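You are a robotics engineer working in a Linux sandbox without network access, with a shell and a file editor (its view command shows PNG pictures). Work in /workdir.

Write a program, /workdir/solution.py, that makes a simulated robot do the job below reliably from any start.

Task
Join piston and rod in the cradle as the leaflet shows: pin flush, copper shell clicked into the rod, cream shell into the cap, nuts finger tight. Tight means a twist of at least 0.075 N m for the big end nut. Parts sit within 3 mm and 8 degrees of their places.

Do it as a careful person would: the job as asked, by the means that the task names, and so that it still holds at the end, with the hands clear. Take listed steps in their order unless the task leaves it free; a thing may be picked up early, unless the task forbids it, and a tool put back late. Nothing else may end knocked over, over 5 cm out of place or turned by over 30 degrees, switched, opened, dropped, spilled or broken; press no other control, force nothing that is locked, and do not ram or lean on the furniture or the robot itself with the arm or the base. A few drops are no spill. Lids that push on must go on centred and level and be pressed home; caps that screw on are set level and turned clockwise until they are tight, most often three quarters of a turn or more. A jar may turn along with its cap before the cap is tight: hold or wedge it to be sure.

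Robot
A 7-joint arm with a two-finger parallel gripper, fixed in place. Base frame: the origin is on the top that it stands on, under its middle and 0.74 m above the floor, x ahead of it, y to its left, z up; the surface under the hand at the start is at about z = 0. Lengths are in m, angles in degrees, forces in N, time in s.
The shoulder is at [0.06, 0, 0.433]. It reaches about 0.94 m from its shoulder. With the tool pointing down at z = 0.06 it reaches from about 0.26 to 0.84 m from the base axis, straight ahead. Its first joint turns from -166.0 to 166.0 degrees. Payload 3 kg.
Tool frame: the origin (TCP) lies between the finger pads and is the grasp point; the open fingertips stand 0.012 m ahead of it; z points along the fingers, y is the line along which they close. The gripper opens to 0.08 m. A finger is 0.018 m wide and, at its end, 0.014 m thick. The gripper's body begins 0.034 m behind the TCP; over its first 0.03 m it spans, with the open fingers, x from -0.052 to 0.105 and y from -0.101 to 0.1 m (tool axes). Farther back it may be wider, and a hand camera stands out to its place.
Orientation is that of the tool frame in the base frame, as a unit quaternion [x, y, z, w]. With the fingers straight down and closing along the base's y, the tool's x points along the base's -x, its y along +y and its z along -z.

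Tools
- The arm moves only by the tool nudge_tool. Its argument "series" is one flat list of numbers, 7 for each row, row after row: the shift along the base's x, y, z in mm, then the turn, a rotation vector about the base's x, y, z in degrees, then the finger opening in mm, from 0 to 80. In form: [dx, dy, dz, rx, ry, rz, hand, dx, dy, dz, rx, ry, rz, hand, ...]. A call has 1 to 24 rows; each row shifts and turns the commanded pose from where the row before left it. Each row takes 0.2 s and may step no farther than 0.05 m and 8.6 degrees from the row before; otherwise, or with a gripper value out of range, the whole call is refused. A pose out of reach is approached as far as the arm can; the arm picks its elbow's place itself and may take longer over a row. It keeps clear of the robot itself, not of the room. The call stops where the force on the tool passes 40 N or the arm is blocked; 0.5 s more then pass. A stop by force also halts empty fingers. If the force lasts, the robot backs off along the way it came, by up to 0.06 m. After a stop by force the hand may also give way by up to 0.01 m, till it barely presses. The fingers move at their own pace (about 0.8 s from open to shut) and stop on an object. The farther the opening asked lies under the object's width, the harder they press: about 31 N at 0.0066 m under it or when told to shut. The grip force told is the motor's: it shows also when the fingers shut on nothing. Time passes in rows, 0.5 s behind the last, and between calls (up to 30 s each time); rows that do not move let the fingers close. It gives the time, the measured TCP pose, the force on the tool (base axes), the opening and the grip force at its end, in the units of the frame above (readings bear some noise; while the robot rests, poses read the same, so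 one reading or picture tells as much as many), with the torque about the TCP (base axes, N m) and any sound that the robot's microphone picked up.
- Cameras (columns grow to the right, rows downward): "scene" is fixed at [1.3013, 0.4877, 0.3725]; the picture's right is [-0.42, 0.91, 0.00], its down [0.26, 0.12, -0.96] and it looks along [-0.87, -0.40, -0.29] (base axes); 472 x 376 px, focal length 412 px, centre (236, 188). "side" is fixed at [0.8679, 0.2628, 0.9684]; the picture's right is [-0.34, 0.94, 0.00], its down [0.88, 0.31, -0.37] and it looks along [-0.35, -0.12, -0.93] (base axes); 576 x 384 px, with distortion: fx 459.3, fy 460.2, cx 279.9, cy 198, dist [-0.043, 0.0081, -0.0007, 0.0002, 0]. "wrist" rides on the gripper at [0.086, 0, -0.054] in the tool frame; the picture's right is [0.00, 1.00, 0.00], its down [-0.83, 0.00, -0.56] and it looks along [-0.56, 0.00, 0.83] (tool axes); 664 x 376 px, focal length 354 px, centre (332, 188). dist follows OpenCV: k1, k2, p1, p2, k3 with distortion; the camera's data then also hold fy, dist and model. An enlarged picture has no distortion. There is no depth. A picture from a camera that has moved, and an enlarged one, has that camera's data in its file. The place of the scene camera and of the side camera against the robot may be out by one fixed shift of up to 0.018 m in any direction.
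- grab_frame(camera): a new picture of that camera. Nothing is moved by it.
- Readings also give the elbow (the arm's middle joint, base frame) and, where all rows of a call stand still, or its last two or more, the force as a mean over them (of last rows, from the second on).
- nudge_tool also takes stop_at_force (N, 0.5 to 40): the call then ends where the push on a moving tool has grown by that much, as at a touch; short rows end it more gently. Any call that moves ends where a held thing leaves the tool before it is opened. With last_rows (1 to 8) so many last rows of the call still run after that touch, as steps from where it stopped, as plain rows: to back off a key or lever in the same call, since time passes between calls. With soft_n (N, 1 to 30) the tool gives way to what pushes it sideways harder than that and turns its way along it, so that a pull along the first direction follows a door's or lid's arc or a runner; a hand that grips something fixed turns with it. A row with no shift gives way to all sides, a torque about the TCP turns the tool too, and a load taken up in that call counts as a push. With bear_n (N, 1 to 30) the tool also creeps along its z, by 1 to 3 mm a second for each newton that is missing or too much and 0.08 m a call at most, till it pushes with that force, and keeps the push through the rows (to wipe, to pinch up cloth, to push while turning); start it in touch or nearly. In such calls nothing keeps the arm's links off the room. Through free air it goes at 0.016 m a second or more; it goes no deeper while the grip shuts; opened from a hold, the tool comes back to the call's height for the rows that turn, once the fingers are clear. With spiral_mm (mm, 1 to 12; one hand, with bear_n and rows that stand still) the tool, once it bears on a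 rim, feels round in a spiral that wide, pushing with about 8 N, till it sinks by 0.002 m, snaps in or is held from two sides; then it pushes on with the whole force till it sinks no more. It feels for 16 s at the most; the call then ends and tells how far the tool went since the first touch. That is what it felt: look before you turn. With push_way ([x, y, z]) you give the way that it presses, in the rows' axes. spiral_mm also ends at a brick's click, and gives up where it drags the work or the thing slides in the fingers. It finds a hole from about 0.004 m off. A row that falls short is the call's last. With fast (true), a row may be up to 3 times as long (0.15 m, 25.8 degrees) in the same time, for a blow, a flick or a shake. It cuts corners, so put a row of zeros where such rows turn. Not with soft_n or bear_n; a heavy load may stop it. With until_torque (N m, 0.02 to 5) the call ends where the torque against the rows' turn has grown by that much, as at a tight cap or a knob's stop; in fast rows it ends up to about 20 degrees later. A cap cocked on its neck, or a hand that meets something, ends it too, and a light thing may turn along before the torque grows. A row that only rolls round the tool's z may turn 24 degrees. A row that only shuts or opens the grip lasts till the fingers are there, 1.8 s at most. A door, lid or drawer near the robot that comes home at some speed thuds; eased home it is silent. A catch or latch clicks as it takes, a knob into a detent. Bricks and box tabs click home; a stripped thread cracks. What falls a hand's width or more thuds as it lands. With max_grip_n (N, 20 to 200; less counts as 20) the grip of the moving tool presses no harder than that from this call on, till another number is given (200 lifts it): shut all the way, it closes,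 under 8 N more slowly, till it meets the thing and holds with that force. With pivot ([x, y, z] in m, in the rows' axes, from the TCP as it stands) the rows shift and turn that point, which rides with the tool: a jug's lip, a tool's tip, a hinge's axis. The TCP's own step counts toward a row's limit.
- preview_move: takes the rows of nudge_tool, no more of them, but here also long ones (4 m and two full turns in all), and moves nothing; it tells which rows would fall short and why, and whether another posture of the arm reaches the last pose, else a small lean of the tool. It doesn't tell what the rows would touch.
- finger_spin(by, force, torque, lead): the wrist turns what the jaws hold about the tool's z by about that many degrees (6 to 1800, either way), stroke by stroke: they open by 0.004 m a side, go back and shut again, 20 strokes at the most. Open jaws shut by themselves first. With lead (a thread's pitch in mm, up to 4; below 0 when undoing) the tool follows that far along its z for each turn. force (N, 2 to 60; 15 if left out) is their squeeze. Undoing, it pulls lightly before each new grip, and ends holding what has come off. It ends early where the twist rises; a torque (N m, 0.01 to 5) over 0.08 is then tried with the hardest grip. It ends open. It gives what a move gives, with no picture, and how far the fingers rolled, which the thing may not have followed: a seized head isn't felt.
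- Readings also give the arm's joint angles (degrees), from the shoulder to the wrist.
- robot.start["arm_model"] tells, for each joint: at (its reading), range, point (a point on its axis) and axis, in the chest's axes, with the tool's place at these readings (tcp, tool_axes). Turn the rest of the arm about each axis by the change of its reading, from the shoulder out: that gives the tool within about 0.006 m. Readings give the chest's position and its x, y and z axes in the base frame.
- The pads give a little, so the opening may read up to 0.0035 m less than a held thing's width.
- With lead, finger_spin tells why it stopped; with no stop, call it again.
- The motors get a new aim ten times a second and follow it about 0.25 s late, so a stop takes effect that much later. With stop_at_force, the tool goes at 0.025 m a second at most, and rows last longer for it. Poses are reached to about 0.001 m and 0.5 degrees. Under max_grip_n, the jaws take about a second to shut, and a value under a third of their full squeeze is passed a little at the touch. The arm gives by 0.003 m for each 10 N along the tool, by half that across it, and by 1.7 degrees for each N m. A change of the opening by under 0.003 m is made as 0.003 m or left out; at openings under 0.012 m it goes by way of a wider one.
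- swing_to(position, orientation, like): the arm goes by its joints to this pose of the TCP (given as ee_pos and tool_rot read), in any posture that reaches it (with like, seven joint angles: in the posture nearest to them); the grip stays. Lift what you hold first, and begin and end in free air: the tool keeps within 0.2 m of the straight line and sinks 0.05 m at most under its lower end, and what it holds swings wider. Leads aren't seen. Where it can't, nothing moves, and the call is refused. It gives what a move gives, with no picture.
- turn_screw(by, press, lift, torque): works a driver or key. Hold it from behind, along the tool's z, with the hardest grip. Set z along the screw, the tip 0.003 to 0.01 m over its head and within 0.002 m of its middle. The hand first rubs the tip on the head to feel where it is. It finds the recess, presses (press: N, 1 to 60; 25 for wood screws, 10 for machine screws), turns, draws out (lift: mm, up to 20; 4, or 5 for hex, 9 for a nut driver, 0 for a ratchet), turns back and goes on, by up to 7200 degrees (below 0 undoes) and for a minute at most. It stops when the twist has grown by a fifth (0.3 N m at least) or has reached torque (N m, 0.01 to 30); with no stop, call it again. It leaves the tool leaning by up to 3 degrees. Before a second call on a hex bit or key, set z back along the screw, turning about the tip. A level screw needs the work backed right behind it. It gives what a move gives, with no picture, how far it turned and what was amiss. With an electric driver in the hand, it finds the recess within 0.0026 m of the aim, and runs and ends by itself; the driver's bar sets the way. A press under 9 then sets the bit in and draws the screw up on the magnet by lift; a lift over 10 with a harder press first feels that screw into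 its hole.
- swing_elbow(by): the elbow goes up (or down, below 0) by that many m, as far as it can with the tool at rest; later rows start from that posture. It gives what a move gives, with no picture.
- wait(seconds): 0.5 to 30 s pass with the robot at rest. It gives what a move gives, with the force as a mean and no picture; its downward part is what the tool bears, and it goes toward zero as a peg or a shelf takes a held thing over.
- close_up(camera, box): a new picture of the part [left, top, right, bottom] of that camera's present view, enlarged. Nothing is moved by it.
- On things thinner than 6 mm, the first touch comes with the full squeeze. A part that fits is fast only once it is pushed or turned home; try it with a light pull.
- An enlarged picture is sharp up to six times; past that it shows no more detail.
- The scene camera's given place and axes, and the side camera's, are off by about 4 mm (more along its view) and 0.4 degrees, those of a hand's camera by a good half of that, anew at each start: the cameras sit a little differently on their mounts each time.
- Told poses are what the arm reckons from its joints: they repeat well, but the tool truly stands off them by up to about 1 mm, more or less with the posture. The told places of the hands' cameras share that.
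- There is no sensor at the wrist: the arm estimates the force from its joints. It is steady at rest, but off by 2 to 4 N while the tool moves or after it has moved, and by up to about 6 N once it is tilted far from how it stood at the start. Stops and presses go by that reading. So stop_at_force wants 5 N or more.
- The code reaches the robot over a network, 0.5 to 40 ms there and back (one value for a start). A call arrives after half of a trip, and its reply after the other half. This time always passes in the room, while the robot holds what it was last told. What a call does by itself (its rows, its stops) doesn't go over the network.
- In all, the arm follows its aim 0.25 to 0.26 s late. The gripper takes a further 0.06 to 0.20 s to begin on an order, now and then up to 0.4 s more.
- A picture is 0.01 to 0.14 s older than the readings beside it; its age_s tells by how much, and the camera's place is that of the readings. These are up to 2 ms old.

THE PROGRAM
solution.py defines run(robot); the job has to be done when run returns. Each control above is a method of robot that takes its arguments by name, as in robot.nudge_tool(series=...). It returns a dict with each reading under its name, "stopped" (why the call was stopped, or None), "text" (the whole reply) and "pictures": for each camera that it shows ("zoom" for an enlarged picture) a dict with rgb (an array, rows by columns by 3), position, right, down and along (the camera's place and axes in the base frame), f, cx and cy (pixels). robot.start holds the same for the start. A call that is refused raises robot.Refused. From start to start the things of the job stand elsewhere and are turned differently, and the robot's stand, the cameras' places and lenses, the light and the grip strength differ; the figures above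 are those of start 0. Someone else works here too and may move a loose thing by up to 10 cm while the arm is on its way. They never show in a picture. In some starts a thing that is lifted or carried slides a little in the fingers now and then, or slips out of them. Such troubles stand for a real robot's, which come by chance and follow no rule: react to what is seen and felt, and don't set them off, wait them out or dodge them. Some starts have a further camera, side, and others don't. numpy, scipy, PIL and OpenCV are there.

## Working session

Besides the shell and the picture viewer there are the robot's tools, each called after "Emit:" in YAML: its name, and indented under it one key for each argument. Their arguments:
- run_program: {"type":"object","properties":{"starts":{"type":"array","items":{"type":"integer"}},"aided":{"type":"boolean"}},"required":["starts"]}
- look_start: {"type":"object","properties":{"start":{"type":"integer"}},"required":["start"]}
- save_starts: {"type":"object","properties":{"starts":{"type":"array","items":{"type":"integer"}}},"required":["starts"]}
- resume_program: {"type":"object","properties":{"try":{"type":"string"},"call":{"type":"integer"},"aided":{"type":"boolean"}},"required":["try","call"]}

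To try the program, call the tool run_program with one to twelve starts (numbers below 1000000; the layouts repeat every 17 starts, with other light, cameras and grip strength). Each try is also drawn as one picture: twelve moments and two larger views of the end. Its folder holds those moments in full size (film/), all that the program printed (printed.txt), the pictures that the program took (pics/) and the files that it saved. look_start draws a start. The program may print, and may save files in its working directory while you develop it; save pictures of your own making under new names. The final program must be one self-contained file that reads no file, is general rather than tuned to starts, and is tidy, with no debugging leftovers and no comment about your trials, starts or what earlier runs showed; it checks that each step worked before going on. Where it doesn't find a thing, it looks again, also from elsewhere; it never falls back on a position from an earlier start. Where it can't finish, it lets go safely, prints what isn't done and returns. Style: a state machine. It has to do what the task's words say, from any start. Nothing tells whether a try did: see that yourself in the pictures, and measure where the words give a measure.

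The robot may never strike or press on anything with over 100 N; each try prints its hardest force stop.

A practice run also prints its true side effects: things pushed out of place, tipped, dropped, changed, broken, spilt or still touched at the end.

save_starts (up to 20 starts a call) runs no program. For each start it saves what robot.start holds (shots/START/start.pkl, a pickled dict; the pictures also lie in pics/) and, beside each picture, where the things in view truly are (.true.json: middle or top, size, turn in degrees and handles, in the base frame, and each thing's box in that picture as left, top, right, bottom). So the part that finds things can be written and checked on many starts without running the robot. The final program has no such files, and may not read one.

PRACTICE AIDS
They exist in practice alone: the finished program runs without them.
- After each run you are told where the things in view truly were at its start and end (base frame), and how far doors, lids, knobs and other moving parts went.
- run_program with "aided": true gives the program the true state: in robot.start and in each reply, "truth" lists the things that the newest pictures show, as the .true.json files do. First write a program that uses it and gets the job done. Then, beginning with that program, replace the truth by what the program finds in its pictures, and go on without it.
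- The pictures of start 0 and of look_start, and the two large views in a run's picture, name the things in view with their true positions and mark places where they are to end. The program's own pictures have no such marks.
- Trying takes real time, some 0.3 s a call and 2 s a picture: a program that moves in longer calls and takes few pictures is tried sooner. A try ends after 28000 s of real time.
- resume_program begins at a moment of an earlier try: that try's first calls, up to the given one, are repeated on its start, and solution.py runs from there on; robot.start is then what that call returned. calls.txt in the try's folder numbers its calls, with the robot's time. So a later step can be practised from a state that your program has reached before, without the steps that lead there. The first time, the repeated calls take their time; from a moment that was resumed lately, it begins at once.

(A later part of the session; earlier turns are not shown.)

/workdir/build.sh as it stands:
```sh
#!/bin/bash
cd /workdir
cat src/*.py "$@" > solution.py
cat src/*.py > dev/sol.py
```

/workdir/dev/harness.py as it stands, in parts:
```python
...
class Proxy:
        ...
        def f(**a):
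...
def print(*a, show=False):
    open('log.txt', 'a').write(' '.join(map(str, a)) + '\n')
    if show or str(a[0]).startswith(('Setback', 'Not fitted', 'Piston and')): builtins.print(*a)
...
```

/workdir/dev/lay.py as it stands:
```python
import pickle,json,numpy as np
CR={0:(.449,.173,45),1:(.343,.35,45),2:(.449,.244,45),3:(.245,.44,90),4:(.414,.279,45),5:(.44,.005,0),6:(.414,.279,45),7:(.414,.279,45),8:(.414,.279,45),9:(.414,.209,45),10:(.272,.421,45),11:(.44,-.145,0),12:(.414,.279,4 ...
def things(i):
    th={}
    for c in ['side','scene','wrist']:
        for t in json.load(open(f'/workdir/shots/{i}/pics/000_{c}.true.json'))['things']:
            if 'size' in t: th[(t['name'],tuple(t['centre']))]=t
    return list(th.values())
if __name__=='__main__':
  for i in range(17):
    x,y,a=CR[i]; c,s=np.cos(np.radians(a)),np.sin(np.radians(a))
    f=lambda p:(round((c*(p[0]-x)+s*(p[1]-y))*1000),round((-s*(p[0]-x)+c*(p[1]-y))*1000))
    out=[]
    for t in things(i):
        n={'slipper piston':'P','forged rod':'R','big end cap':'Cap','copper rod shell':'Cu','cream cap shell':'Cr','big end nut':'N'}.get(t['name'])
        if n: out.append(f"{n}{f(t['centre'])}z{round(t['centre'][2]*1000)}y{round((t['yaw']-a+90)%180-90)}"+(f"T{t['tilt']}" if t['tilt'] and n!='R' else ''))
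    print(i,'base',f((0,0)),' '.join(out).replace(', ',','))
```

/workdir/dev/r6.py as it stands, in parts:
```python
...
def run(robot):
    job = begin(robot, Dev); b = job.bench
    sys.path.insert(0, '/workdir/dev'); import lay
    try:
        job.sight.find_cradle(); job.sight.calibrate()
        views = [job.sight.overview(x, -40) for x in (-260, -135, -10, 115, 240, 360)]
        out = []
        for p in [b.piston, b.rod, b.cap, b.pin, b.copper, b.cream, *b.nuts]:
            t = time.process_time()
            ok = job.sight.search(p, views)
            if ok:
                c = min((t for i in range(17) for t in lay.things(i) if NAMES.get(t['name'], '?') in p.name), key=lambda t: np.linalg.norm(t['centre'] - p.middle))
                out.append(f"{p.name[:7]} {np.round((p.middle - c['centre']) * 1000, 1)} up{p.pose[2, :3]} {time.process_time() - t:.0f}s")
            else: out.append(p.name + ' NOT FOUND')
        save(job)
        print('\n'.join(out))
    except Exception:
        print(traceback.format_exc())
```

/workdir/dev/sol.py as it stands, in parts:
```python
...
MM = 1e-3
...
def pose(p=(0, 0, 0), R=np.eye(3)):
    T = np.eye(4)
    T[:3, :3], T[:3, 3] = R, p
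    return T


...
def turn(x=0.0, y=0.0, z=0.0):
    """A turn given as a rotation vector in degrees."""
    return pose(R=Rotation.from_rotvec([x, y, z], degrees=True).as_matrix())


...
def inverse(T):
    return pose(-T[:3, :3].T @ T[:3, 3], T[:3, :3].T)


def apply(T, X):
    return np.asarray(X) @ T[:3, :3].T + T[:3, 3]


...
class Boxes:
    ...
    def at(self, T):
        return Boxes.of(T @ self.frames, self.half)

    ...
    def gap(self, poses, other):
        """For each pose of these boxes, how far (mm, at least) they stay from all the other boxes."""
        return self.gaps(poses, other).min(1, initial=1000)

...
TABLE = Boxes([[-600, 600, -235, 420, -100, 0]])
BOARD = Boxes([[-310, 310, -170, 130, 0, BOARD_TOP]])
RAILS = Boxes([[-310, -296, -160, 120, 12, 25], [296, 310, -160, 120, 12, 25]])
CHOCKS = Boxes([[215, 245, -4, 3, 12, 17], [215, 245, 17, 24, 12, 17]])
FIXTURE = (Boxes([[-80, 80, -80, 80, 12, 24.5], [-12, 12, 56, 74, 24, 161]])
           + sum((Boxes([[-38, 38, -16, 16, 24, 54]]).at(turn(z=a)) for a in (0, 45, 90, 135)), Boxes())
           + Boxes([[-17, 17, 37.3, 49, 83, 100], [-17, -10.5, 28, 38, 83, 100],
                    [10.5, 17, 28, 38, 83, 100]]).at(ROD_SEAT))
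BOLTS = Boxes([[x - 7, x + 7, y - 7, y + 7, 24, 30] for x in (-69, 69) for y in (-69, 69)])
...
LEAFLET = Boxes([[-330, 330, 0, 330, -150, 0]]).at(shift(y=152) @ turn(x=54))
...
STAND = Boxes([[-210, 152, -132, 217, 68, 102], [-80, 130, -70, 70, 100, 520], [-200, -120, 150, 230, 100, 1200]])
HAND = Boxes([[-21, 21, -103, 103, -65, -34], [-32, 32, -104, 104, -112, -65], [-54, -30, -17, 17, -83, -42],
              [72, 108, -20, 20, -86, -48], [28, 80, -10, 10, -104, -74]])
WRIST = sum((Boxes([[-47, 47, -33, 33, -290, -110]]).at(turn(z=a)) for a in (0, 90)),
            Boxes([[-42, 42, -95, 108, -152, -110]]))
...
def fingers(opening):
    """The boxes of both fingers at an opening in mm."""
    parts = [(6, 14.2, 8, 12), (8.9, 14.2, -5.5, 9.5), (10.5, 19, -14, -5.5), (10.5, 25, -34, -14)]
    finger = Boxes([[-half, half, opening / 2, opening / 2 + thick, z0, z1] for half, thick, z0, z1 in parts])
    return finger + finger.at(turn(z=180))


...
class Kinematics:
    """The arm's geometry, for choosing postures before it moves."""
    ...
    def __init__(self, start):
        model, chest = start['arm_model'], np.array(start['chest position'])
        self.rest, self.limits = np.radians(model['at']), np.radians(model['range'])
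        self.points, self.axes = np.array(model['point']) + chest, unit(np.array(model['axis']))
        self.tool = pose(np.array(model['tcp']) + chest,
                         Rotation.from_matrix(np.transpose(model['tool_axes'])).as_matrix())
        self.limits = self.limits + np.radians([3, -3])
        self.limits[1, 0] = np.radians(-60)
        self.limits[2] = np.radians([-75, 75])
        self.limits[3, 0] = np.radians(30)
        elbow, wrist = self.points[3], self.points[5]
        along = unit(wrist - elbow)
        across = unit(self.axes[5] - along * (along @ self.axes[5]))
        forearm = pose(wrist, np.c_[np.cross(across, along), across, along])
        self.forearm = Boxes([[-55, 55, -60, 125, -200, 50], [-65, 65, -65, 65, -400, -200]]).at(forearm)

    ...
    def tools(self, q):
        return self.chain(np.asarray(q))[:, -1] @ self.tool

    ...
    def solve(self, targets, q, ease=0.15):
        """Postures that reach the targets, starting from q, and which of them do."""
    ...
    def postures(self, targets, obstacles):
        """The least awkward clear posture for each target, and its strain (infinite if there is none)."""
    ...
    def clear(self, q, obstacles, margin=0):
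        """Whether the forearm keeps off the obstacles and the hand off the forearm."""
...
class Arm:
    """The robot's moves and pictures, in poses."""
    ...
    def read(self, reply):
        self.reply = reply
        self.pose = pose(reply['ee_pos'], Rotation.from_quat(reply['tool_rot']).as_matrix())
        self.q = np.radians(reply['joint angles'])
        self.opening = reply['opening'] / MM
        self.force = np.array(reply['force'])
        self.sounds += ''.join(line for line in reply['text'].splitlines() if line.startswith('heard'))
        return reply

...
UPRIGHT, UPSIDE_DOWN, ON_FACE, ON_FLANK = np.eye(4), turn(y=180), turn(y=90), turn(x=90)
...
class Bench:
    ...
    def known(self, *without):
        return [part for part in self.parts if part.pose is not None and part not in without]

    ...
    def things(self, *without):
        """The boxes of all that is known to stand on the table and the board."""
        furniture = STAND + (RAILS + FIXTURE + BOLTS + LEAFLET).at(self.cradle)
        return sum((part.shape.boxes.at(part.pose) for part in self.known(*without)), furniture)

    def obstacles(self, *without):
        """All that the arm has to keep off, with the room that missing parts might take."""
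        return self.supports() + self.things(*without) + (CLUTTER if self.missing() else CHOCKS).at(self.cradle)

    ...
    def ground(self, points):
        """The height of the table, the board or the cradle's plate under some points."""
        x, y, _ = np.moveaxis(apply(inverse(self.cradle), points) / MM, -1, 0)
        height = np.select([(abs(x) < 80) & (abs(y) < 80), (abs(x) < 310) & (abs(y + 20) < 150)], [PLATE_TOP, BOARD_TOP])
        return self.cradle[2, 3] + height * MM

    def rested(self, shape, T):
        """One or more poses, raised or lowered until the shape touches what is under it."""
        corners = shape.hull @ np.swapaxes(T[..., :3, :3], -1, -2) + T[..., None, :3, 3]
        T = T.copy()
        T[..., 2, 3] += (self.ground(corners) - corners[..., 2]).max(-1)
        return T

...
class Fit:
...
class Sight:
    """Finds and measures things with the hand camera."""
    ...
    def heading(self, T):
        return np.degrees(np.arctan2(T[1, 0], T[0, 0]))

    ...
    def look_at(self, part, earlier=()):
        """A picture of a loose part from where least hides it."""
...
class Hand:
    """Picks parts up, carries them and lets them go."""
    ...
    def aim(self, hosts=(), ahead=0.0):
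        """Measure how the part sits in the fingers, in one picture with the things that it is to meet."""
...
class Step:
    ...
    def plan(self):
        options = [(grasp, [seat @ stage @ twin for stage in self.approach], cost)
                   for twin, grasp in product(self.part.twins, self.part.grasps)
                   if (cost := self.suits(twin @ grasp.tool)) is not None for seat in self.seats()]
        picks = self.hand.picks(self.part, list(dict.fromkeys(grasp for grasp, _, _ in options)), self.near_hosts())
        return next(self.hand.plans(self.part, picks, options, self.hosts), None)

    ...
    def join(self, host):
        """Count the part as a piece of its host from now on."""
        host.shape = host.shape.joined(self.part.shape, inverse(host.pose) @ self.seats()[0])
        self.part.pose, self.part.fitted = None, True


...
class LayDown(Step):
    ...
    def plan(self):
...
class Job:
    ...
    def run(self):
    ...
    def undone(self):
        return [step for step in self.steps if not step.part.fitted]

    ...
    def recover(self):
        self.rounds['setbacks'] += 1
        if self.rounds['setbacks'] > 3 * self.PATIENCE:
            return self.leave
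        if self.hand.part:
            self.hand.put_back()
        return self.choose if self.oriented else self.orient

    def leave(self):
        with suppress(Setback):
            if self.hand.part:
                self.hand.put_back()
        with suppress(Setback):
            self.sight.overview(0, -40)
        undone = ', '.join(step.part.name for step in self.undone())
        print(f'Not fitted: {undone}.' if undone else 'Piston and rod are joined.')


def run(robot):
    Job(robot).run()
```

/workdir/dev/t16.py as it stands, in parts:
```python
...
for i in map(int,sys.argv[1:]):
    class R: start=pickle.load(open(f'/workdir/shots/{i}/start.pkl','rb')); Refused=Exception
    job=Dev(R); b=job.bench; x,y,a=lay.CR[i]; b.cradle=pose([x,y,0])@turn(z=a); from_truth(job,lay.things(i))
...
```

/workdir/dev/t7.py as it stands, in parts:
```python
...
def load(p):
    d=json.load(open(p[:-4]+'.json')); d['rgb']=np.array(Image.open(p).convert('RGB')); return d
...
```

```bash
cd /workdir && grep -v '^press\|redness' runs/025_start7/log.txt | cut -c1-170 | sed -n 1,112p; python3 - <<'E'
import json
for t in json.load(open('/workdir/shots/0/pics/000_side.true.json'))['things']: print(t)
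E
```

```text
== saved 23 t 28.9 real 21 cpu 2
  measure piston [59, 63] 0.81/238 [-147.89   51.73   35.89] up [-0. -0.  1.] moved [-0.43  0.29  0.93]
  measure rod [67, 71] 0.77/314 [-199.37  -99.75   21.47] up [-1. -0.  0.] moved [-0.05 -0.49 -0.52]
  measure cap [75, 79] 0.81/278 [ -10.53 -127.3    26.76] up [-0. -0. -1.] moved [-0.34  0.03  0.78]
  measure pin [83, 87] 0.85/329 [230.14   9.1   21.13] up [-0.01 -0.    1.  ] moved [ 0.14 -0.4   1.87]
  measure copper shell [91, 95] 0.86/455 [131.46   0.58  22.05] up [ 0. -0.  1.] moved [-0.52  0.25 -0.05]
  measure cream shell [99, 103] 0.73/349 [131.5   88.48  23.  ] up [-0.  0.  1.] moved [0.8  0.3  1.62]
  measure first nut [107, 110] 0.88/352 [ -50.19 -204.94    6.34] up [-0.  0. -1.] moved [-0.1  -0.5   0.07]
  measure second nut [113, 118] 0.90/376 [ 282.75 -200.46    7.58] up [-0. -0. -1.] moved [-0.95 -0.37  1.77]
  measure piston [123, 128] 0.79/222 [-147.74   51.15   35.76] up [-0. -0.  1.] moved [ 0.52 -0.3  -0.13]
plan SeatPiston piston cost 2.8 w54 tilt -24 > -24 [  63.   25.  -19.  157.  117.   31. -173.] [  35.   29.   -4.  134.   50.   34. -150.]
  track piston [135] 0.74/73 moved [0.28 0.   0.16] [0.09 0.13 0.06] sway [ 0.  0. -0.]
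  track piston [146] 0.70/31 moved [ 0.1   0.01 -0.43] [-1.05  0.04 -0.02] sway [0.07 0.08 0.03]
  track piston [148] 0.65/27 moved [ 0.2  -0.2  -0.03] [-0.35 -0.03 -0.06] sway [-0.25 -0.22  0.22]
 #150 nudge_tool [  0.    0.  -12.2   0.    0.    0. ] g0 {'stop_at_force': 6} [416.3 278.3  79. ] F [-0.4, 0.9, -0.2] T [-0.13, -0.02, 0.18] o54.0/39.2  stopped in row 5
enter piston (0, 0) 0.98
  track piston [155, 158] 0.77/214 moved [ 0.17 -0.29  0.5 ] [ 0.01 -0.1  -0.05] sway [ 0.   -0.29 -0.11]
inspect piston [ 0.21 -0.28  0.5 ] [ 0.01 -0.1  -0.05]
== saved 158 t 211.5 real 197 cpu 46
  measure rod [161, 164] 0.74/290 [-199.33  -99.79   21.79] up [-1.  0.  0.] moved [0.05 0.   0.32]
plan StandRod rod cost 3.6 w25.8 tilt -10 > 80 [ -23.   31.   23.  154.  -77.   19. -150.] [ 40.  60.  -0.  75.  -6. 125.  -8.]
  track rod [167] 0.71/121 moved [ 0.28 -0.22 -0.62] [-0.05 -0.01  0.05] sway [0. 0. 0.]
  track rod [178] 0.62/67 moved [ 0.46  0.25 -0.17] [-0.13  0.15  0.02] sway [-0.15  0.2   0.03]
  track rod [180] 0.62/68 moved [-0.03  0.14 -0.09] [-0.11  0.02  0.04] sway [-0.06  0.19 -0.02]
enter rod (0, 0) 0.56
lean 0.6398647571605307 (np.float64(0.6398647571605307), np.float64(0.8521622576306402))
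  track rod [188, 193] 0.65/201 moved [-0.04  0.53 -0.56] [ 0.05 -0.14  0.22] sway [-0.27  0.01  0.14]
inspect rod [ 0.11  0.58 -0.56] [ 0.05 -0.14  0.22]
== saved 193 t 259.7 real 235 cpu 50
  measure pin [196, 199] 0.68/215 [230.05   9.36  19.56] up [0.05 0.   1.  ] moved [-0.25  0.12 -1.56]
plan InsertPin pin cost 4.1 w16 tilt -17 > -20 [ 66.  54. -21. 105.  68.  15. -55.] [  23.   45.   18.  107.  -19.   52. -173.]
  track pin [204] 0.72/95 moved [-0.06 -0.31  0.13] [ 0.01  0.03 -0.42] sway [ 0. -0. -0.]
  track pin [214] 0.93/86 moved [-0.34 -0.27  1.54] [-0.04  3.49  0.01] sway [-0.19  0.19  0.01]
  track pin [216] 0.99/93 moved [-0.11 -0.1   0.23] [-0.01  0.19  0.06] sway [-0.04  0.05 -0.01]
enter pin (0, 0) 1.15
pin left 0.9000799869908039
  track pin [234, 239] 0.91/148 moved [-0.71 -0.01 -0.02] [ 0.    0.   -0.01] sway [ 0.81 -0.03 -0.08]
inspect pin [-0.71 -0.01 -0.02] [ 0.    0.   -0.01]
== saved 239 t 328.6 real 286 cpu 55
  measure copper shell [243, 248] 0.91/511 [132.15   0.57  22.79] up [-0.  0.  1.] moved [0.49 0.48 0.74]
plan LayDown copper shell cost 3.9 w19.6 tilt 20 > 20 [41. 50. -0. 99. -5. 51. -7.] [ 35.  55.  -0.  87. -10.  56. -18.]
  track copper shell [253] 0.95/219 moved [ 0.42  0.01 -0.41] [-0.16 -0.04 -0.05] sway [-0.  0.  0.]
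  track copper shell [259] 0.98/85 moved [ 0.12  0.05 -0.05] [ 0.25 -0.   -0.09] sway [-0.08  0.04  0.01]
  measure copper shell [266, 268] 0.73/307 [178.54 -70.27  22.33] up [-0.  0.  1.] moved [-0.84 -1.23 -0.36]
== saved 268 t 371.5 real 321 cpu 64
  measure copper shell [270, 272] 0.74/310 [179.69 -70.22  22.74] up [0. 0. 1.] moved [0.77 0.85 0.42]
plan ClickShell copper shell cost 2.0 w19.6 tilt -0 > 7 [ 32.  50.   2. 101.  -4.  28. -24.] [ 36.   8.   4. 147. -18.  25. -79.]
  track copper shell [275] 0.98/219 moved [0.13 0.43 0.03] [-0.15 -0.08 -0.05] sway [-0. -0. -0.]
  track copper shell [285] 0.96/93 moved [-0.06 -0.47  0.12] [-0.41 -0.05 -0.  ] sway [ 0.02  0.06 -0.01]
  track copper shell [287] 0.93/78 moved [0.12 0.14 0.54] [1.09 0.   0.07] sway [ 0.16  0.09 -0.08]
enter copper shell (0, 0) 0.61
 #293 nudge_tool [  1.58  -1.5  -17.87   0.     0.     0.  ] g0 {'stop_at_force': 5} [405.9 288.7 170.6] F [-1.3, -1.1, 2.1] T [0.0, -0.1, 0.21] o0.0/30.5  stopped in row
  track copper shell [297, 301] 0.93/422 moved [-0.2  -0.11 -0.16] [-0.11  0.34 -0.57] sway [-0.43  0.29  0.06]
inspect copper shell [-0.14 -0.09 -0.16] [-0.11  0.34 -0.57]
== saved 301 t 412.1 real 353 cpu 68
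  measure cap [304, 309] 0.77/257 [ -10.57 -127.16   27.15] up [-0. -0. -1.] moved [-0.13  0.07  0.39]
  measure cream shell [313, 318] 0.97/561 [131.38  88.41  22.84] up [-0. -0.  1.] moved [-0.04 -0.13 -0.16]
plan ClickShell cream shell cost 2.0 w19.6 tilt -0 > 0 [ 82.  51. -31. 112.  50.  31.  88.] [ -9.  38.  23. 133. -52.  18. -18.]
  track cream shell [324] 0.99/223 moved [-0.02 -0.03 -0.03] [ 0.12 -0.03  0.03] sway [0. 0. 0.]
  track cream shell [334] 0.99/97 moved [-0.16  0.68  0.33] [ 0.61 -0.05  0.09] sway [-0.15  0.08 -0.02]
  track cream shell [336] 0.96/94 moved [ 0.25 -0.08  0.17] [-0.04  0.03 -0.21] sway [-0.53  0.24  0.04]
enter cream shell (0, 0) 0.29
 #342 nudge_tool [  0.   0. -18.   0.   0.   0.] g0 {'stop_at_force': 5} [497.2 182.9  38.6] F [-2.0, -0.2, 3.2] T [0.01, -0.25, 0.2] o0.0/30.0  stopped in row 8: FORCE's
 #347 nudge_tool [-0.15 -0.21 -2.    0.    0.    0.  ] g0  [497.4 182.8  36.8] F [-6.1, -2.8, 23.6] T [0.1, -0.06, 0.2] o0.0/30.0   ['heard: snap']
  track cream shell [353, 357] 0.98/562 moved [-0.06  0.   -0.11] [ 0.03 -0.01 -0.43] sway [-0.26 -0.2   0.17]
inspect cream shell [-0.06 -0.   -0.11] [ 0.03 -0.01 -0.43]
== saved 357 t 492.6 real 414 cpu 77
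  measure cap [359, 363] 0.84/316 [  -9.98 -127.43   27.29] up [-0.  0. -1.] moved [0.61 0.23 0.14]
plan LayDown cap cost 6.1 w74.8 tilt 56 > -29 [12. 62.  1. 83. 19. 89. 14.] [  26.   58.    2.   84.   27.   58. -141.]
  track cap [369] 0.89/171 moved [-0.22  0.43  0.35] [ 0.1  -0.18 -0.09] sway [0. 0. 0.]
  track cap [377] 0.95/129 moved [ 0.08 -0.25  0.06] [-0.01 -0.16 -0.07] sway [ 0.13  0.22 -0.01]
  measure cap [385, 387] 0.82/296 [181.12 -70.84  22.28] up [1. 0. 0.] moved [1.38 0.2  0.35]
== saved 387 t 540.9 real 462 cpu 86
  measure cap [389, 391] 0.82/297 [181.43 -70.82  22.35] up [1. 0. 0.] moved [0.21 0.24 0.07]
plan FitCap cap cost 1.7 w74.8 tilt -18 > 72 [ 63.  54. -25. 106.   8.  19.  70.] [ 43.  46.  -0.  87.  -5. 119.   4.]
  track cap [397] 0.74/108 moved [ 0.06  0.02 -0.34] [0.12 0.17 0.01] sway [-0.  0. -0.]
  track cap [407] 0.69/81 moved [-0.14 -0.05  0.19] [0.03 0.51 0.09] sway [-0.02  0.04 -0.01]
  track cap [409] 0.69/82 moved [ 0.11 -0.2  -0.12] [ 0.01 -0.1   0.03] sway [-0.17  0.16 -0.01]
 #411 nudge_tool [  2.85  -2.7  -32.16   0.     0.     0.  ] g0 {'stop_at_force': 6} [408.5 293.7 187.7] F [-2.8, 0.3, 1.3] T [0.1, -0.23, 0.4] o74.9/38.9  stopped in row
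enter cap (0, 0) 1.69
  track cap [418, 421] 0.68/188 moved [0.3  0.74 0.05] [-0.28  0.58  0.37] sway [0.24 0.35 0.43]
inspect cap [0.15 0.66 0.05] [-0.28  0.58  0.37]
== saved 421 t 588.8 real 505 cpu 89
  measure first nut [425, 427] 0.90/359 [ -50.18 -204.79    6.92] up [-0. -0. -1.] moved [-0.1   0.12  0.58]
plan RunNut first nut cost 2.2 w13 tilt 0 > 7 [ 44.  41. -23. 131.  57.  18. -67.] [ 45.   1.   1. 147. -13.  32. -48.]
  track first nut [430] 0.90/171 moved [ 0.01 -0.07  0.07] [ 0.15  0.04 -0.05] sway [0. 0. 0.]
  track first nut [439] 0.89/130 moved [-0.26  0.31  0.48] [-0.2  -0.25 -0.04] sway [-0.04 -0.03  0.03]
  track first nut [441] 0.76/99 moved [0.02 0.12 0.5 ] [-0.   -0.01 -0.03] sway [ 0.13 -0.15 -0.06]
 #443 nudge_tool [  1.63  -1.54 -18.36   0.     0.     0.  ] g0 {'stop_at_force': 6} [380.4 313.9 220.2] F [-2.7, -1.2, 3.9] T [0.18, -0.14, 0.27] o12.2/39.2  stopped in 
enter first nut (0, 0) 13.16
  track first nut [445] 0.80/106 moved [-0.56  0.53  0.12] [-0.54 -0.31 -0.01] sway [0.12 0.11 0.12]
 #448 nudge_tool [  1.63  -1.54 -18.36   0.     0.     0.  ] g0 {'stop_at_force': 6} [379.7 312.8 220.7] F [-1.9, 0.7, 3.4] T [0.02, -0.12, 0.25] o12.2/39.3  stopped in r
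enter first nut (0, 0) 13.47
  track first nut [450] 0.76/94 moved [0.26 0.15 0.45] [-1.01 -0.59 -0.03] sway [-0.02 -0.31 -0.19]
 #452 nudge_tool [  1.63  -1.54 -18.36   0.     0.     0.  ] g0 {'stop_at_force': 6} [379.9 313.9 220.1] F [-1.4, 0.4, 2.5] T [0.0, -0.01, 0.25] o12.0/39.0  stopped in ro
enter first nut (0.8, 0) 12.49
  track first nut [455] 0.78/101 moved [-0.17  0.38 -0.16] [-1.18 -0.75 -0.02] sway [-0.07 -0.19 -0.11]
 #458 nudge_tool [  1.63  -1.54 -18.36   0.     0.     0.  ] g0 {'stop_at_force': 6} [380.1 312.7 221.1] F [-0.8, -0.4, 3.0] T [0.1, 0.02, 0.27] o12.0/38.3  stopped in ro
enter first nut (-0.8, 0) 13.52
  track first nut [460] 0.78/99 moved [-0.51  0.87  0.04] [-0.43 -0.29 -0.04] sway [-0.1  -0.08  0.02]
 #462 nudge_tool [  1.63  -1.54 -18.36   0.     0.     0.  ] g0 {'stop_at_force': 6} [380.8 312.7 221.8] F [-3.0, -0.1, 3.7] T [0.12, -0.11, 0.28] o12.0/39.1  stopped in 
enter first nut (0, 0.8) 14.1
  track first nut [464] 0.77/95 moved [-0.1  -0.03  0.69] [-0.35 -0.33 -0.09] sway [-0.06 -0.17 -0.03]
 #467 nudge_tool [  1.63  -1.54 -18.36   0.     0.     0.  ] g0 {'stop_at_force': 6} [379.5 313.  221.8] F [-2.7, -1.6, 0.7] T [0.12, -0.14, 0.22] o12.0/38.7  stopped in 
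enter first nut (0, -0.8) 13.55
Setback: the first nut does not go in.
== saved 474 t 651.5 real 568 cpu 94
  measure first nut [476, 478] 0.89/337 [ -49.76 -205.63    6.81] up [-0. -0. -1.] moved [ 0.51 -0.38 -0.72]
plan RunNut first nut cost 2.2 w13 tilt -0 > 7 [ 44.  41. -23. 131.  57.  18. -66.] [ 45.   1.   1. 147. -13.  32. -48.]
  track first nut [483] 0.89/170 moved [-0.   -0.04 -0.04] [-0.15  0.08 -0.02] sway [-0. -0. -0.]
  track first nut [491] 0.89/128 moved [-0.02 -0.32  0.58] [ 0.36 -0.14 -0.  ] sway [-0.12 -0.04  0.03]
  track first nut [493] 0.78/101 moved [-0.11 -0.06  0.73] [-0.04  0.08 -0.03] sway [ 0.1  -0.24 -0.06]
{'name': 'slipper piston', 'centre': [0.349, 0.077, 0.036], 'size': [0.062, 0.062, 0.047], 'yaw': -10.0, 'tilt': 0, 'foot_top_z': [0.012, 0.059], 'box': [270, 106, 297, 139]}
{'name': 'forged rod', 'centre': [0.379, -0.038, 0.022], 'size': [0.02, 0.074, 0.147], 'yaw': -53.0, 'tilt': 90, 'foot_top_z': [0.012, 0.032], 'box': [218, 104, 259, 153]}
{'name': 'bright piston pin', 'centre': [0.604, 0.343, 0.02], 'size': [0.016, 0.016, 0.054], 'yaw': -41.0, 'tilt': 90, 'foot_top_z': [0.012, 0.028], 'box': [353, 251, 372, 277]}
{'name': 'big end cap', 'centre': [0.53, 0.027, 0.027], 'size': [0.02, 0.075, 0.03], 'yaw': 96.0, 'tilt': 0, 'foot_top_z': [0.012, 0.042], 'box': [225, 166, 243, 202]}
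{'name': 'copper rod shell', 'centre': [0.49, 0.364, 0.023], 'size': [0.02, 0.044, 0.021], 'yaw': -9.0, 'tilt': 0, 'foot_top_z': [0.012, 0.033], 'box': [377, 208, 399, 226]}
{'name': 'cream cap shell', 'centre': [0.545, 0.277, 0.023], 'size': [0.02, 0.044, 0.021], 'yaw': -100.0, 'tilt': 0, 'foot_top_z': [0.012, 0.033], 'box': [333, 216, 350, 237]}
{'name': 'big end nut', 'centre': [0.648, 0.088, 0.007], 'size': [0.013, 0.015, 0.013], 'yaw': -86.0, 'tilt': 0, 'foot_top_z': [0.0, 0.013], 'box': [237, 241, 245, 249]}
{'name': 'big end nut', 'centre': [0.757, 0.368, 0.007], 'size': [0.013, 0.015, 0.013], 'yaw': -45.0, 'tilt': 0, 'foot_top_z': [0.0, 0.013], 'box': [348, 336, 356, 344]}
{'name': 'piston cradle', 'centre': [0.449, 0.173, 0.089], 'size': [0.16, 0.16, 0.154], 'yaw': 45.0, 'tilt': 0, 'foot_top_z': [0.012, 0.166], 'box': [263, 126, 356, 220]}
{'name': 'piston job board', 'centre': [0.463, 0.159, 0.012], 'size': [0.62, 0.3, 0.024], 'yaw': 45.0, 'tilt': 0, 'foot_top_z': [0.0, 0.024], 'box': [197, 57, 428, 338]}
```

```bash
cd /workdir
cat > dev/fake.py <<'E'
"""kinematics-only stand-in. usage: fake.py 3 4:7 ... (layout:seed moves a part / drops one)"""
import sys, pickle, time, traceback; sys.path.insert(0,'/workdir/dev')
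import sol
from sol import *
import lay
np.set_printoptions(precision=2, suppress=True, linewidth=200)
class Refused(Exception): pass
class Fake:
    Refused=Refused
    def __init__(s,i):
        s.start=pickle.load(open(f'/workdir/shots/{i}/start.pkl','rb')); s.kin=Kinematics(s.start); s.q=np.radians(s.start['joint angles'])
        s.kin.limits=np.radians(s.start['arm_model']['range'])
        s.aim=s.kin.tools([s.q])[0]; s.open=80; s.width=0; s.swings=0; s.spun=0
    def reply(s,stopped=None,text=''):
        T=s.kin.tools([s.q])[0]
        return {'ee_pos':T[:3,3],'tool_rot':Rotation.from_matrix(T[:3,:3]).as_quat(),'joint angles':np.degrees(s.q),'opening':max(s.open,s.width)*MM,'force':[0,0,0],'text':text,'stopped':stopped}
    def nudge_tool(s,series,**o):
        for r in np.reshape(series,(-1,7)):
            s.aim=pose(s.aim[:3,3]+r[:3]*MM,(turn(*r[3:6])@s.aim)[:3,:3]); s.open=r[6]
            if r[6]>s.width: s.width=0
        q,ok=s.kin.solve(s.aim,s.q,ease=0.0); s.q=q[0]
        return s.reply(None if ok[0] else 'out of reach', 'heard: snap' if o.get('stop_at_force')==5 else '')
    def swing_to(s,position,orientation,like):
        s.aim=pose(position,Rotation.from_quat(orientation).as_matrix()); s.q=s.kin.solve(s.aim,np.radians(like),ease=0)[0][0]; s.swings+=1
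        return s.reply()
    def finger_spin(s,by,**o):
        s.width=0; s.open=21; return s.reply('the twist at the wrist rose to the torque asked for')
class Pic:
    def __init__(s,arm): s.pose=s.nominal=arm.pose@arm.mount; s.eye=s.pose[:3,3]; s.tool=arm.pose
Arm.picture=lambda s,*a:Pic(s)
Arm.mosaic=lambda s:Pic(s)
Sight.track=lambda s,part,*a,**k:Fit(200,.9,part.pose)
def measure(s,part):
    v=[s.look_at(part)]; v.append(s.look_at(part,v)); return v
Sight.measure=measure
_pick=Hand.pick
def pick(s,part,plan):
    g=s.arm.set_grip
    def sg(o,**k):
        if o==0: s.arm.robot.width=plan.grasp.width
        g(o,**k)
    s.arm.set_grip=sg
    try: _pick(s,part,plan)
    finally: del s.arm.set_grip
Hand.pick=pick
def from_truth(job, things):
    b = job.bench; nuts = list(b.nuts)
    names = {'slipper piston': b.piston, 'forged rod': b.rod, 'big end cap': b.cap, 'copper rod shell': b.copper, 'cream cap shell': b.cream, 'bright piston pin': b.pin}
    h = job.sight.heading(b.cradle)
    for t in things:
        p = (nuts.pop() if nuts else None) if t['name'] == 'big end nut' else names.get(t['name'])
        if not p: continue
        R = turn(z=t['yaw']) @ p.rests[0]
        if p is b.rod: R = turn(z=h + (t['yaw'] - h - 83 + 90) % 180 - 90) @ ON_FACE
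        if p is b.pin: R = turn(z=h)
        p.pose = pose(t['centre']) @ R @ pose(-p.shape.middle)
def real_layout(job,i):
    """poses as measured in a real run of this layout, if there is one"""
    try: st=pickle.load(open(f'/workdir/dev/layout{i}.pkl','rb'))
    except FileNotFoundError: return False
    job.bench.fixture.pose=st[0]
    for p,T in zip(job.bench.parts,st[1]): p.pose=T
    return True
def displace(job,part,rng,drop):
    b=job.bench; old=part.pose
    for _ in range(500):
        d=rng.uniform(-1,1,2)*(0.25 if drop else 0.1)
        if np.linalg.norm(d)>(0.25 if drop else 0.1): continue
        R=old[:3,:3]
        if drop: R=(turn(z=rng.uniform(0,360))@part.rests[rng.integers(len(part.rests))])[:3,:3]
        mid=apply(old,part.shape.middle)+[*d,0]
        T=b.rested(part.shape,pose(mid,R)@pose(-part.shape.middle))
        g=b.ground(apply(T,part.shape.hull)); c=apply(inverse(b.cradle),mid)/MM
        if np.ptp(g)<1e-6 and part.shape.boxes.gap(T,b.things(part))[0]>2 and -215<c[1]<140 and abs(c[0])<420 and np.hypot(mid[0]-.06,mid[1])<0.8 and np.hypot(mid[0],mid[1])>0.28:
            part.pose=T; return f"{'drop' if drop else 'move'} {part.name} {c.round()} up{T[2,:3].round(1)}"
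    return 'none'
LOG=[]
class Dev(Job):
    def choose(s):
        if s.event and s.undone() and s.undone()[0].part is s.event[0]:
            LOG.append(displace(s,*s.event)); s.event=None
        t=time.time(); n=super().choose()
        if n==s.fetch:
            p=s.plan; LOG.append(f"{type(s.task).__name__[:3]}:{s.task.part.name[:3]} c{p.cost:.1f} {time.time()-t:.0f}s")
            if s.stop and s.stop(s): raise StopIteration
        return n
    def recover(s):
        if s.rounds['setbacks']>=4: return s.leave
        return super().recover()
    stop=None
sol.print=lambda *a: LOG.append('\n  !! '+a[0]) if str(a[0]).startswith(('Setback','Not fitted')) else None
def make(arg):
    i,_,seed=arg.partition(':'); i=int(i)
    job=Dev(Fake(i)); b=job.bench; job.event=None
    if not real_layout(job,i):
        x,y,a=lay.CR[i]; b.fixture.pose=pose([x,y,0])@turn(z=a); from_truth(job,lay.things(i))
    job.oriented=True; job.orient=job.choose
    if seed:
        rng=np.random.default_rng([i,int(seed)]); job.event=(b.parts[int(seed)%8],rng,int(seed)>=100)
    return job
def why(job, tools, opening, touched, without=()):
    b = job.bench
    obs = dict(table=TABLE.at(b.cradle), board=BOARD.at(b.cradle), stand=STAND, **{n: B.at(b.cradle) for n, B in dict(rails=RAILS, chocks=CHOCKS, fixture=FIXTURE, bolts=BOLTS, leaflet=LEAFLET).items()}, **{p.name: p.shape.boxes.at(p.pose) for p in b.known(*without)})
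    for T in tools:
        out = [(bn, n, round(float(g), 1)) for bn, body in dict(hand=HAND, wrist=WRIST, fingers=fingers(opening)).items() for n, B in obs.items()
               if (g := body.gap(T, B)[0]) < 2.5 and not (bn == 'fingers' and (n in [p.name for p in touched] or n in ('table', 'board') and g > -1.5))]
        q,c=job.arm.kinematics.postures(T, b.obstacles(*without))
        print('   ', out, np.degrees(q[0]).round(), c)
if __name__=='__main__':
    for arg in sys.argv[1:]:
        LOG.clear(); t=time.time(); job=make(arg)
        try: job.run()
        except Exception: LOG.append(traceback.format_exc())
        print(arg,'OK' if not job.undone() else 'FAIL',f'{time.time()-t:.0f}s swings {job.arm.robot.swings} |',' | '.join(LOG),flush=True)
E
ls runs | grep -v '^00\|^01' | tr '\n' ' '; cat dev/r6.py; ls runs/023_start3 | head -30; ./build.sh dev/harness.py; timeout 500 python3 dev/fake.py 11 0
```

```text
020_start4 021_start0 021_start1 021_start2 021_start3 021_start4 021_start5 022_start10 022_start11 022_start12 022_start13 022_start14 022_start15 022_start16 022_start6 022_start7 022_start8 022_start9 023_start14 023_start3 023_start5 023_start6 023_start8 023_start9 024_start13 024_start16 024_start20 024_start22 024_start25 024_start26 025_start0 025_start11 025_start2 025_start7 NAMES={'slipper piston':'piston','forged rod':'rod','big end cap':'cap','copper rod shell':'copper','cream cap shell':'cream','big end nut':'nut','bright piston pin':'pin'}
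def run(robot):
    job = begin(robot, Dev); b = job.bench
    sys.path.insert(0, '/workdir/dev'); import lay
    try:
        job.sight.find_cradle(); job.sight.calibrate()
        views = [job.sight.overview(x, -40) for x in (-260, -135, -10, 115, 240, 360)]
        out = []
        for p in [b.piston, b.rod, b.cap, b.pin, b.copper, b.cream, *b.nuts]:
            t = time.process_time()
            ok = job.sight.search(p, views)
            if ok:
                c = min((t for i in range(17) for t in lay.things(i) if NAMES.get(t['name'], '?') in p.name), key=lambda t: np.linalg.norm(t['centre'] - p.middle))
                out.append(f"{p.name[:7]} {np.round((p.middle - c['centre']) * 1000, 1)} up{p.pose[2, :3]} {time.process_time() - t:.0f}s")
            else: out.append(p.name + ' NOT FOUND')
        save(job)
        print('\n'.join(out))
    except Exception:
        print(traceback.format_exc())
calls.txt
film
film.png
log.txt
ov_0058.png
ov_0062.png
ov_0066.png
ov_0070.png
ov_0074.png
ov_0077.png
ov_0079.png
ov_0084.png
ov_0088.png
ov_0093.png
ov_0097.png
ov_0102.png
ov_0106.png
ov_0111.png
ov_0115.png
ov_0118.png
pics
printed.txt
solution.py
state_118.pkl
11 OK 27s swings 163 | Sea:pis c3.0 1s | Sta:rod c3.7 1s | Ins:pin c3.8 1s | Cli:cop c2.3 1s | Cli:cre c0.8 2s | Lay:cap c6.5 4s | Fit:cap c1.6 1s | Run:fir c2.4 1s | Lay:sec c2.7 4s | Run:sec c2.1 1s
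0 OK 35s swings 196 | Sea:pis c2.7 1s | Sta:rod c3.7 1s | Ins:pin c3.8 1s | Lay:cop c3.6 2s | Cli:cop c2.2 1s | Lay:cre c2.8 4s | Cli:cre c0.8 2s | Lay:cap c5.1 4s | Fit:cap c2.0 1s | Lay:fir c3.7 3s | Run:fir c2.1 1s | Run:sec c2.1 1s
```

```bash
cd /workdir && python3 - <<'E'
import glob,pickle,numpy as np
for d in sorted(glob.glob('runs/02[34]_start*')):
    i=int(d.split('start')[1])%17
    fs=sorted(glob.glob(d+'/state_*.pkl'),key=lambda f:int(f.split('_')[-1][:-4]))
    st=pickle.load(open(fs[-1],'rb'))
    ok=all(T is not None for T,f in st['parts'])
    print(d,i,ok,[None if T is None else T[2,:3].round(1).tolist() for T,f in st['parts']])
    if ok: pickle.dump((st['cradle'],[T for T,f in st['parts']]),open(f'dev/layout{i}.pkl','wb'))
E
python3 dev/lay.py
export OMP_NUM_THREADS=1 OPENBLAS_NUM_THREADS=1; (timeout 550 python3 dev/fake.py 1 2 3 4 5 6 7 8 > /tmp/f1.txt &  timeout 550 python3 dev/fake.py 9 10 12 13 14 15 16 > /tmp/f2.txt; wait); cat /tmp/f1.txt /tmp/f2.txt
```

```text
runs/023_start14 14 True [[0.0, -0.0, 1.0], [-1.0, 0.0, 0.0], [0.0, 0.0, 1.0], [-0.0, 0.0, 1.0], [0.0, -0.0, 1.0], [-0.0, -0.0, -1.0], [-0.0, 0.0, 1.0], [0.9, 0.5, 0.0]]
runs/023_start3 3 False [[0.0, 0.0, 1.0], [-1.0, 0.0, 0.0], [-0.0, 0.0, 1.0], [-0.0, 0.0, 1.0], [0.0, -0.0, 1.0], None, [0.0, -0.0, 1.0], [-0.0, 1.0, 0.0]]
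0 base (-440, 195) P(-139,3)z36y-55 R(-199,-100)z22y82 Cap(-46,-161)z27y51 Cu(164,106)z23y-54 Cr(141,6)z23y35 N(81,-201)z7y49 N(356,-80)z7y-90
1 base (-490, -5) P(-146,83)z36y-72 R(-199,-100)z22y81 Cap(175,13)z27y-7 Cu(124,-185)z11y-73 Cr(121,4)z23y34 N(100,-106)z19y24 N(357,-169)z7y-7
2 base (-490, 145) P(-141,50)z36y-64 R(-199,-100)z22y81 Cap(9,-128)z27y43 Cu(165,57)z23y76 Cr(99,-150)z23y-8 N(342,81)z7y52 N(155,-60)z19y-89
3 base (-440, 245) P(-130,26)z36y89 R(-199,-100)z22y81 Cap(140,-189)z17y39T12 Cu(125,96)z23y-89 Cr(159,-104)z23y-62 N(130,28)z19y-50 N(-8,-190)z7y85T90
4 base (-490, 95) P(-210,5)z36y0 R(-199,-100)z22y83 Cap(121,77)z27y-25 Cu(123,-127)z23y72 Cr(-85,-157)z23y13 N(23,-198)z7y-69 N(170,27)z19y-63
5 base (-440, -5) P(-157,55)z36y4 R(-199,-100)z22y81 Cap(71,-127)z27y-46 Cu(-116,-192)z10y-85T90 Cr(151,-180)z17y27T50 N(341,119)z7y-88 N(15,-201)z7y28
6 base (-490, 95) P(68,-141)z36y76 R(-199,-100)z22y78 Cap(-149,33)z27y81 Cu(197,-191)z11y-8 Cr(267,-182)z11y-87 N(163,-23)z19y-13 N(156,42)z19y61
7 base (-490, 95) P(-148,52)z36y-33 R(-199,-100)z22y83 Cap(-10,-126)z27y-56 Cu(132,2)z23y-84 Cr(131,90)z23y-27 N(284,-199)z7y-49 N(-49,-204)z7y82
8 base (-490, 95) P(-210,5)z36y0 R(-199,-100)z22y84 Cap(-7,-185)z21y21T26 Cu(349,-140)z11y51 Cr(140,-109)z23y-73 N(107,-16)z19y14 N(25,102)z19y72
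9 base (-441, 145) P(-56,-185)z32y72T19 R(-199,-100)z22y63 Cap(52,-165)z27y34 Cu(127,-187)z12y-7T17 Cr(132,1)z23y-78 N(74,-103)z19y27 N(110,54)z19y51
10 base (-490, -105) P(-210,5)z36y0 R(-198,-100)z22y82 Cap(148,54)z27y88 Cu(277,-195)z11y23 Cr(153,-57)z23y74 N(142,-101)z19y27 N(26,-145)z19y-68
11 base (-440, 145) P(-210,5)z36y0 R(-199,-100)z22y82 Cap(141,44)z27y-57 Cu(158,-31)z23y74 Cr(182,-209)z11y-44 N(67,-138)z19y-86 N(13,-191)z7y57
12 base (-490, 95) P(-150,7)z36y72 R(-199,-100)z22y83 Cap(-85,-208)z15y-89 Cu(-42,-144)z23y76 Cr(97,-165)z23y-1 N(356,-103)z7y-90 N(334,50)z7y-54
13 base (-440, 345) P(-210,5)z36y0 R(-199,-100)z22y78 Cap(131,-163)z27y-75 Cu(-110,-15)z23y-2 Cr(135,-46)z23y86 N(-79,-121)z19y76 N(30,-189)z7y86
14 base (-491, 45) P(-124,20)z36y0 R(-199,-100)z22y83 Cap(353,-81)z15y-32 Cu(-79,-190)z11y57 Cr(-76,-120)z23y-43 N(38,-187)z7y24T90 N(132,-203)z7y32
15 base (-440, -55) P(-15,-142)z36y-57 R(-199,-100)z22y70 Cap(132,10)z27y83 Cu(350,-120)z11y-55 Cr(89,-156)z23y-18 N(308,-204)z7y-83 N(157,54)z19y1
16 base (-440, 45) P(-148,52)z36y22 R(-199,-100)z22y78 Cap(93,-144)z27y-9 Cu(45,-144)z23y-32 Cr(156,-83)z23y40 N(356,21)z7y-27 N(75,106)z19y64
1 OK 41s swings 206 | Sea:pis c2.8 2s | Sta:rod c3.8 1s | Ins:pin c4.2 1s | Lay:cop c4.3 2s | Cli:cop c2.2 1s | Lay:cre c4.7 3s | Cli:cre c0.4 1s | Lay:cap c8.9 4s | Fit:cap c1.7 1s | Lay:fir c4.9 3s | Run:fir c1.9 1s | Lay:sec c3.2 3s | Run:sec c1.9 1s
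2 OK 29s swings 171 | Sea:pis c3.0 2s | Sta:rod c3.7 1s | Ins:pin c3.8 1s | Cli:cop c2.1 1s | Cli:cre c0.7 2s | Lay:cap c6.1 4s | Fit:cap c2.0 1s | Run:fir c2.0 1s | Lay:sec c5.5 3s | Run:sec c1.9 1s
3 OK 31s swings 183 | Sea:pis c3.0 1s | Sta:rod c3.8 1s | Ins:pin c4.1 1s | Lay:cop c3.7 2s | Cli:cop c2.3 1s | Cli:cre c0.4 2s | Lay:cap c5.6 4s | Fit:cap c2.3 1s | Run:fir c2.1 1s | Lay:sec c3.1 3s | Run:sec c2.3 1s
4 OK 28s swings 171 | Sea:pis c3.2 1s | Sta:rod c3.8 1s | Ins:pin c3.8 1s | Cli:cop c2.1 1s | Lay:cap c3.8 4s | Cli:cre c0.8 1s | Lay:cap c7.6 4s | Fit:cap c1.9 1s | Run:fir c1.9 1s | Run:sec c2.1 1s
5 FAIL 29s swings 12 | 
  !! Setback: the arm cannot get to a place to look from. | 
  !! Setback: the arm cannot get to a place to look from. | 
  !! Setback: the arm cannot get to a place to look from. | 
  !! Setback: the arm cannot get to a place to look from. | 
  !! Setback: the arm cannot get to a place to look from. | 
  !! Not fitted: piston, rod, pin, copper shell, cream shell, cap, first nut, second nut.
6 FAIL 40s swings 88 | Sea:pis c2.4 1s | Sta:rod c3.7 1s | Ins:pin c3.8 1s | Cli:cop c2.1 1s | 
  !! Setback: the arm cannot get to a place to look from. | 
  !! Setback: the arm cannot get to a place to look from. | 
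  !! Setback: the arm cannot get to a place to look from. | 
  !! Setback: the arm cannot get to a place to look from. | 
  !! Setback: the arm cannot get to a place to look from. | 
  !! Not fitted: cream shell, cap, first nut, second nut.
7 OK 28s swings 180 | Sea:pis c2.8 1s | Sta:rod c3.7 1s | Ins:pin c3.8 1s | Lay:cop c3.9 2s | Cli:cop c2.0 1s | Cli:cre c2.2 2s | Lay:cap c6.3 4s | Fit:cap c1.9 1s | Run:fir c2.2 1s | Run:sec c2.9 1s
8 FAIL 12s swings 83 | Sea:pis c3.2 2s | Sta:rod c3.7 1s | Ins:pin c3.8 1s | 
  !! Setback: the copper shell cannot be got at. | 
  !! Setback: the copper shell cannot be got at. | 
  !! Setback: the copper shell cannot be got at. | 
  !! Setback: the copper shell cannot be got at. | 
  !! Setback: the copper shell cannot be got at. | 
  !! Not fitted: copper shell, cream shell, cap, first nut, second nut.
9 OK 32s swings 184 | Sea:pis c2.9 1s | Sta:rod c3.6 1s | Ins:pin c3.8 1s | Cli:cop c3.1 1s | Lay:cre c3.3 4s | Cli:cre c0.6 2s | Lay:cap c5.2 4s | Fit:cap c1.7 1s | Run:fir c4.3 1s | Lay:sec c2.9 3s | Run:sec c2.1 1s
10 OK 30s swings 177 | Lay:pis c4.4 3s | Sea:pis c2.4 1s | Sta:rod c4.4 1s | Ins:pin c5.5 1s | Cli:cop c2.1 1s | Cli:cre c0.8 2s | Lay:cap c8.5 4s | Fit:cap c2.1 1s | Run:fir c2.1 1s | Run:sec c2.0 1s
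12 OK 31s swings 182 | Sea:pis c5.2 1s | Sta:rod c3.7 1s | Ins:pin c3.8 1s | Cli:cop c3.6 1s | Cli:cre c0.8 2s | Lay:cap c3.9 4s | Fit:cap c1.9 1s | Lay:fir c4.0 2s | Run:fir c2.0 1s | Lay:sec c5.6 3s | Run:sec c2.0 1s
13 OK 42s swings 205 | Sea:pis c2.2 1s | Sta:rod c4.1 1s | Ins:pin c3.9 1s | Lay:cop c2.8 4s | Cli:cop c2.3 1s | Lay:cre c3.2 4s | Cli:cre c0.8 1s | Lay:cap c3.4 3s | Lay:cap c5.7 4s | Fit:cap c2.1 1s | Lay:fir c2.7 3s | Run:fir c2.2 1s | Run:sec c2.0 1s
14 FAIL 34s swings 192 | Sea:pis c2.5 4s | Sta:rod c3.9 1s | Ins:pin c1.1 1s | Cli:cop c2.4 1s | Lay:cap c8.6 3s | Lay:cap c7.0 3s | Lay:cre c9.1 3s | Lay:cre c11.4 3s | 
  !! Setback: the cream shell cannot be got at. | 
  !! Setback: the cream shell cannot be got at. | 
  !! Setback: the cream shell cannot be got at. | 
  !! Setback: the cream shell cannot be got at. | 
  !! Not fitted: cream shell, cap, first nut, second nut.
15 FAIL 22s swings 86 | Sea:pis c2.7 1s | Lay:rod c7.7 2s | 
  !! Setback: there is no clear way for the arm. | Lay:rod c7.7 2s | 
  !! Setback: there is no clear way for the arm. | Lay:rod c7.7 2s | 
  !! Setback: there is no clear way for the arm. | Lay:rod c7.6 2s | 
  !! Setback: there is no clear way for the arm. | Lay:rod c7.6 2s | 
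  !! Setback: there is no clear way for the arm. | 
  !! Not fitted: rod, pin, copper shell, cream shell, cap, first nut, second nut.
16 OK 32s swings 177 | Sea:pis c3.1 1s | Sta:rod c3.9 1s | Ins:pin c3.0 1s | Lay:cop c3.6 2s | Cli:cop c2.2 1s | Cli:cre c0.7 2s | Lay:cap c6.3 4s | Fit:cap c1.8 1s | Lay:fir c3.6 2s | Run:fir c2.1 1s | Run:sec c2.3 1sTraceback (most recent call last):
  File "<stdin>", line 5, in <module>
IndexError: list index out of range
```

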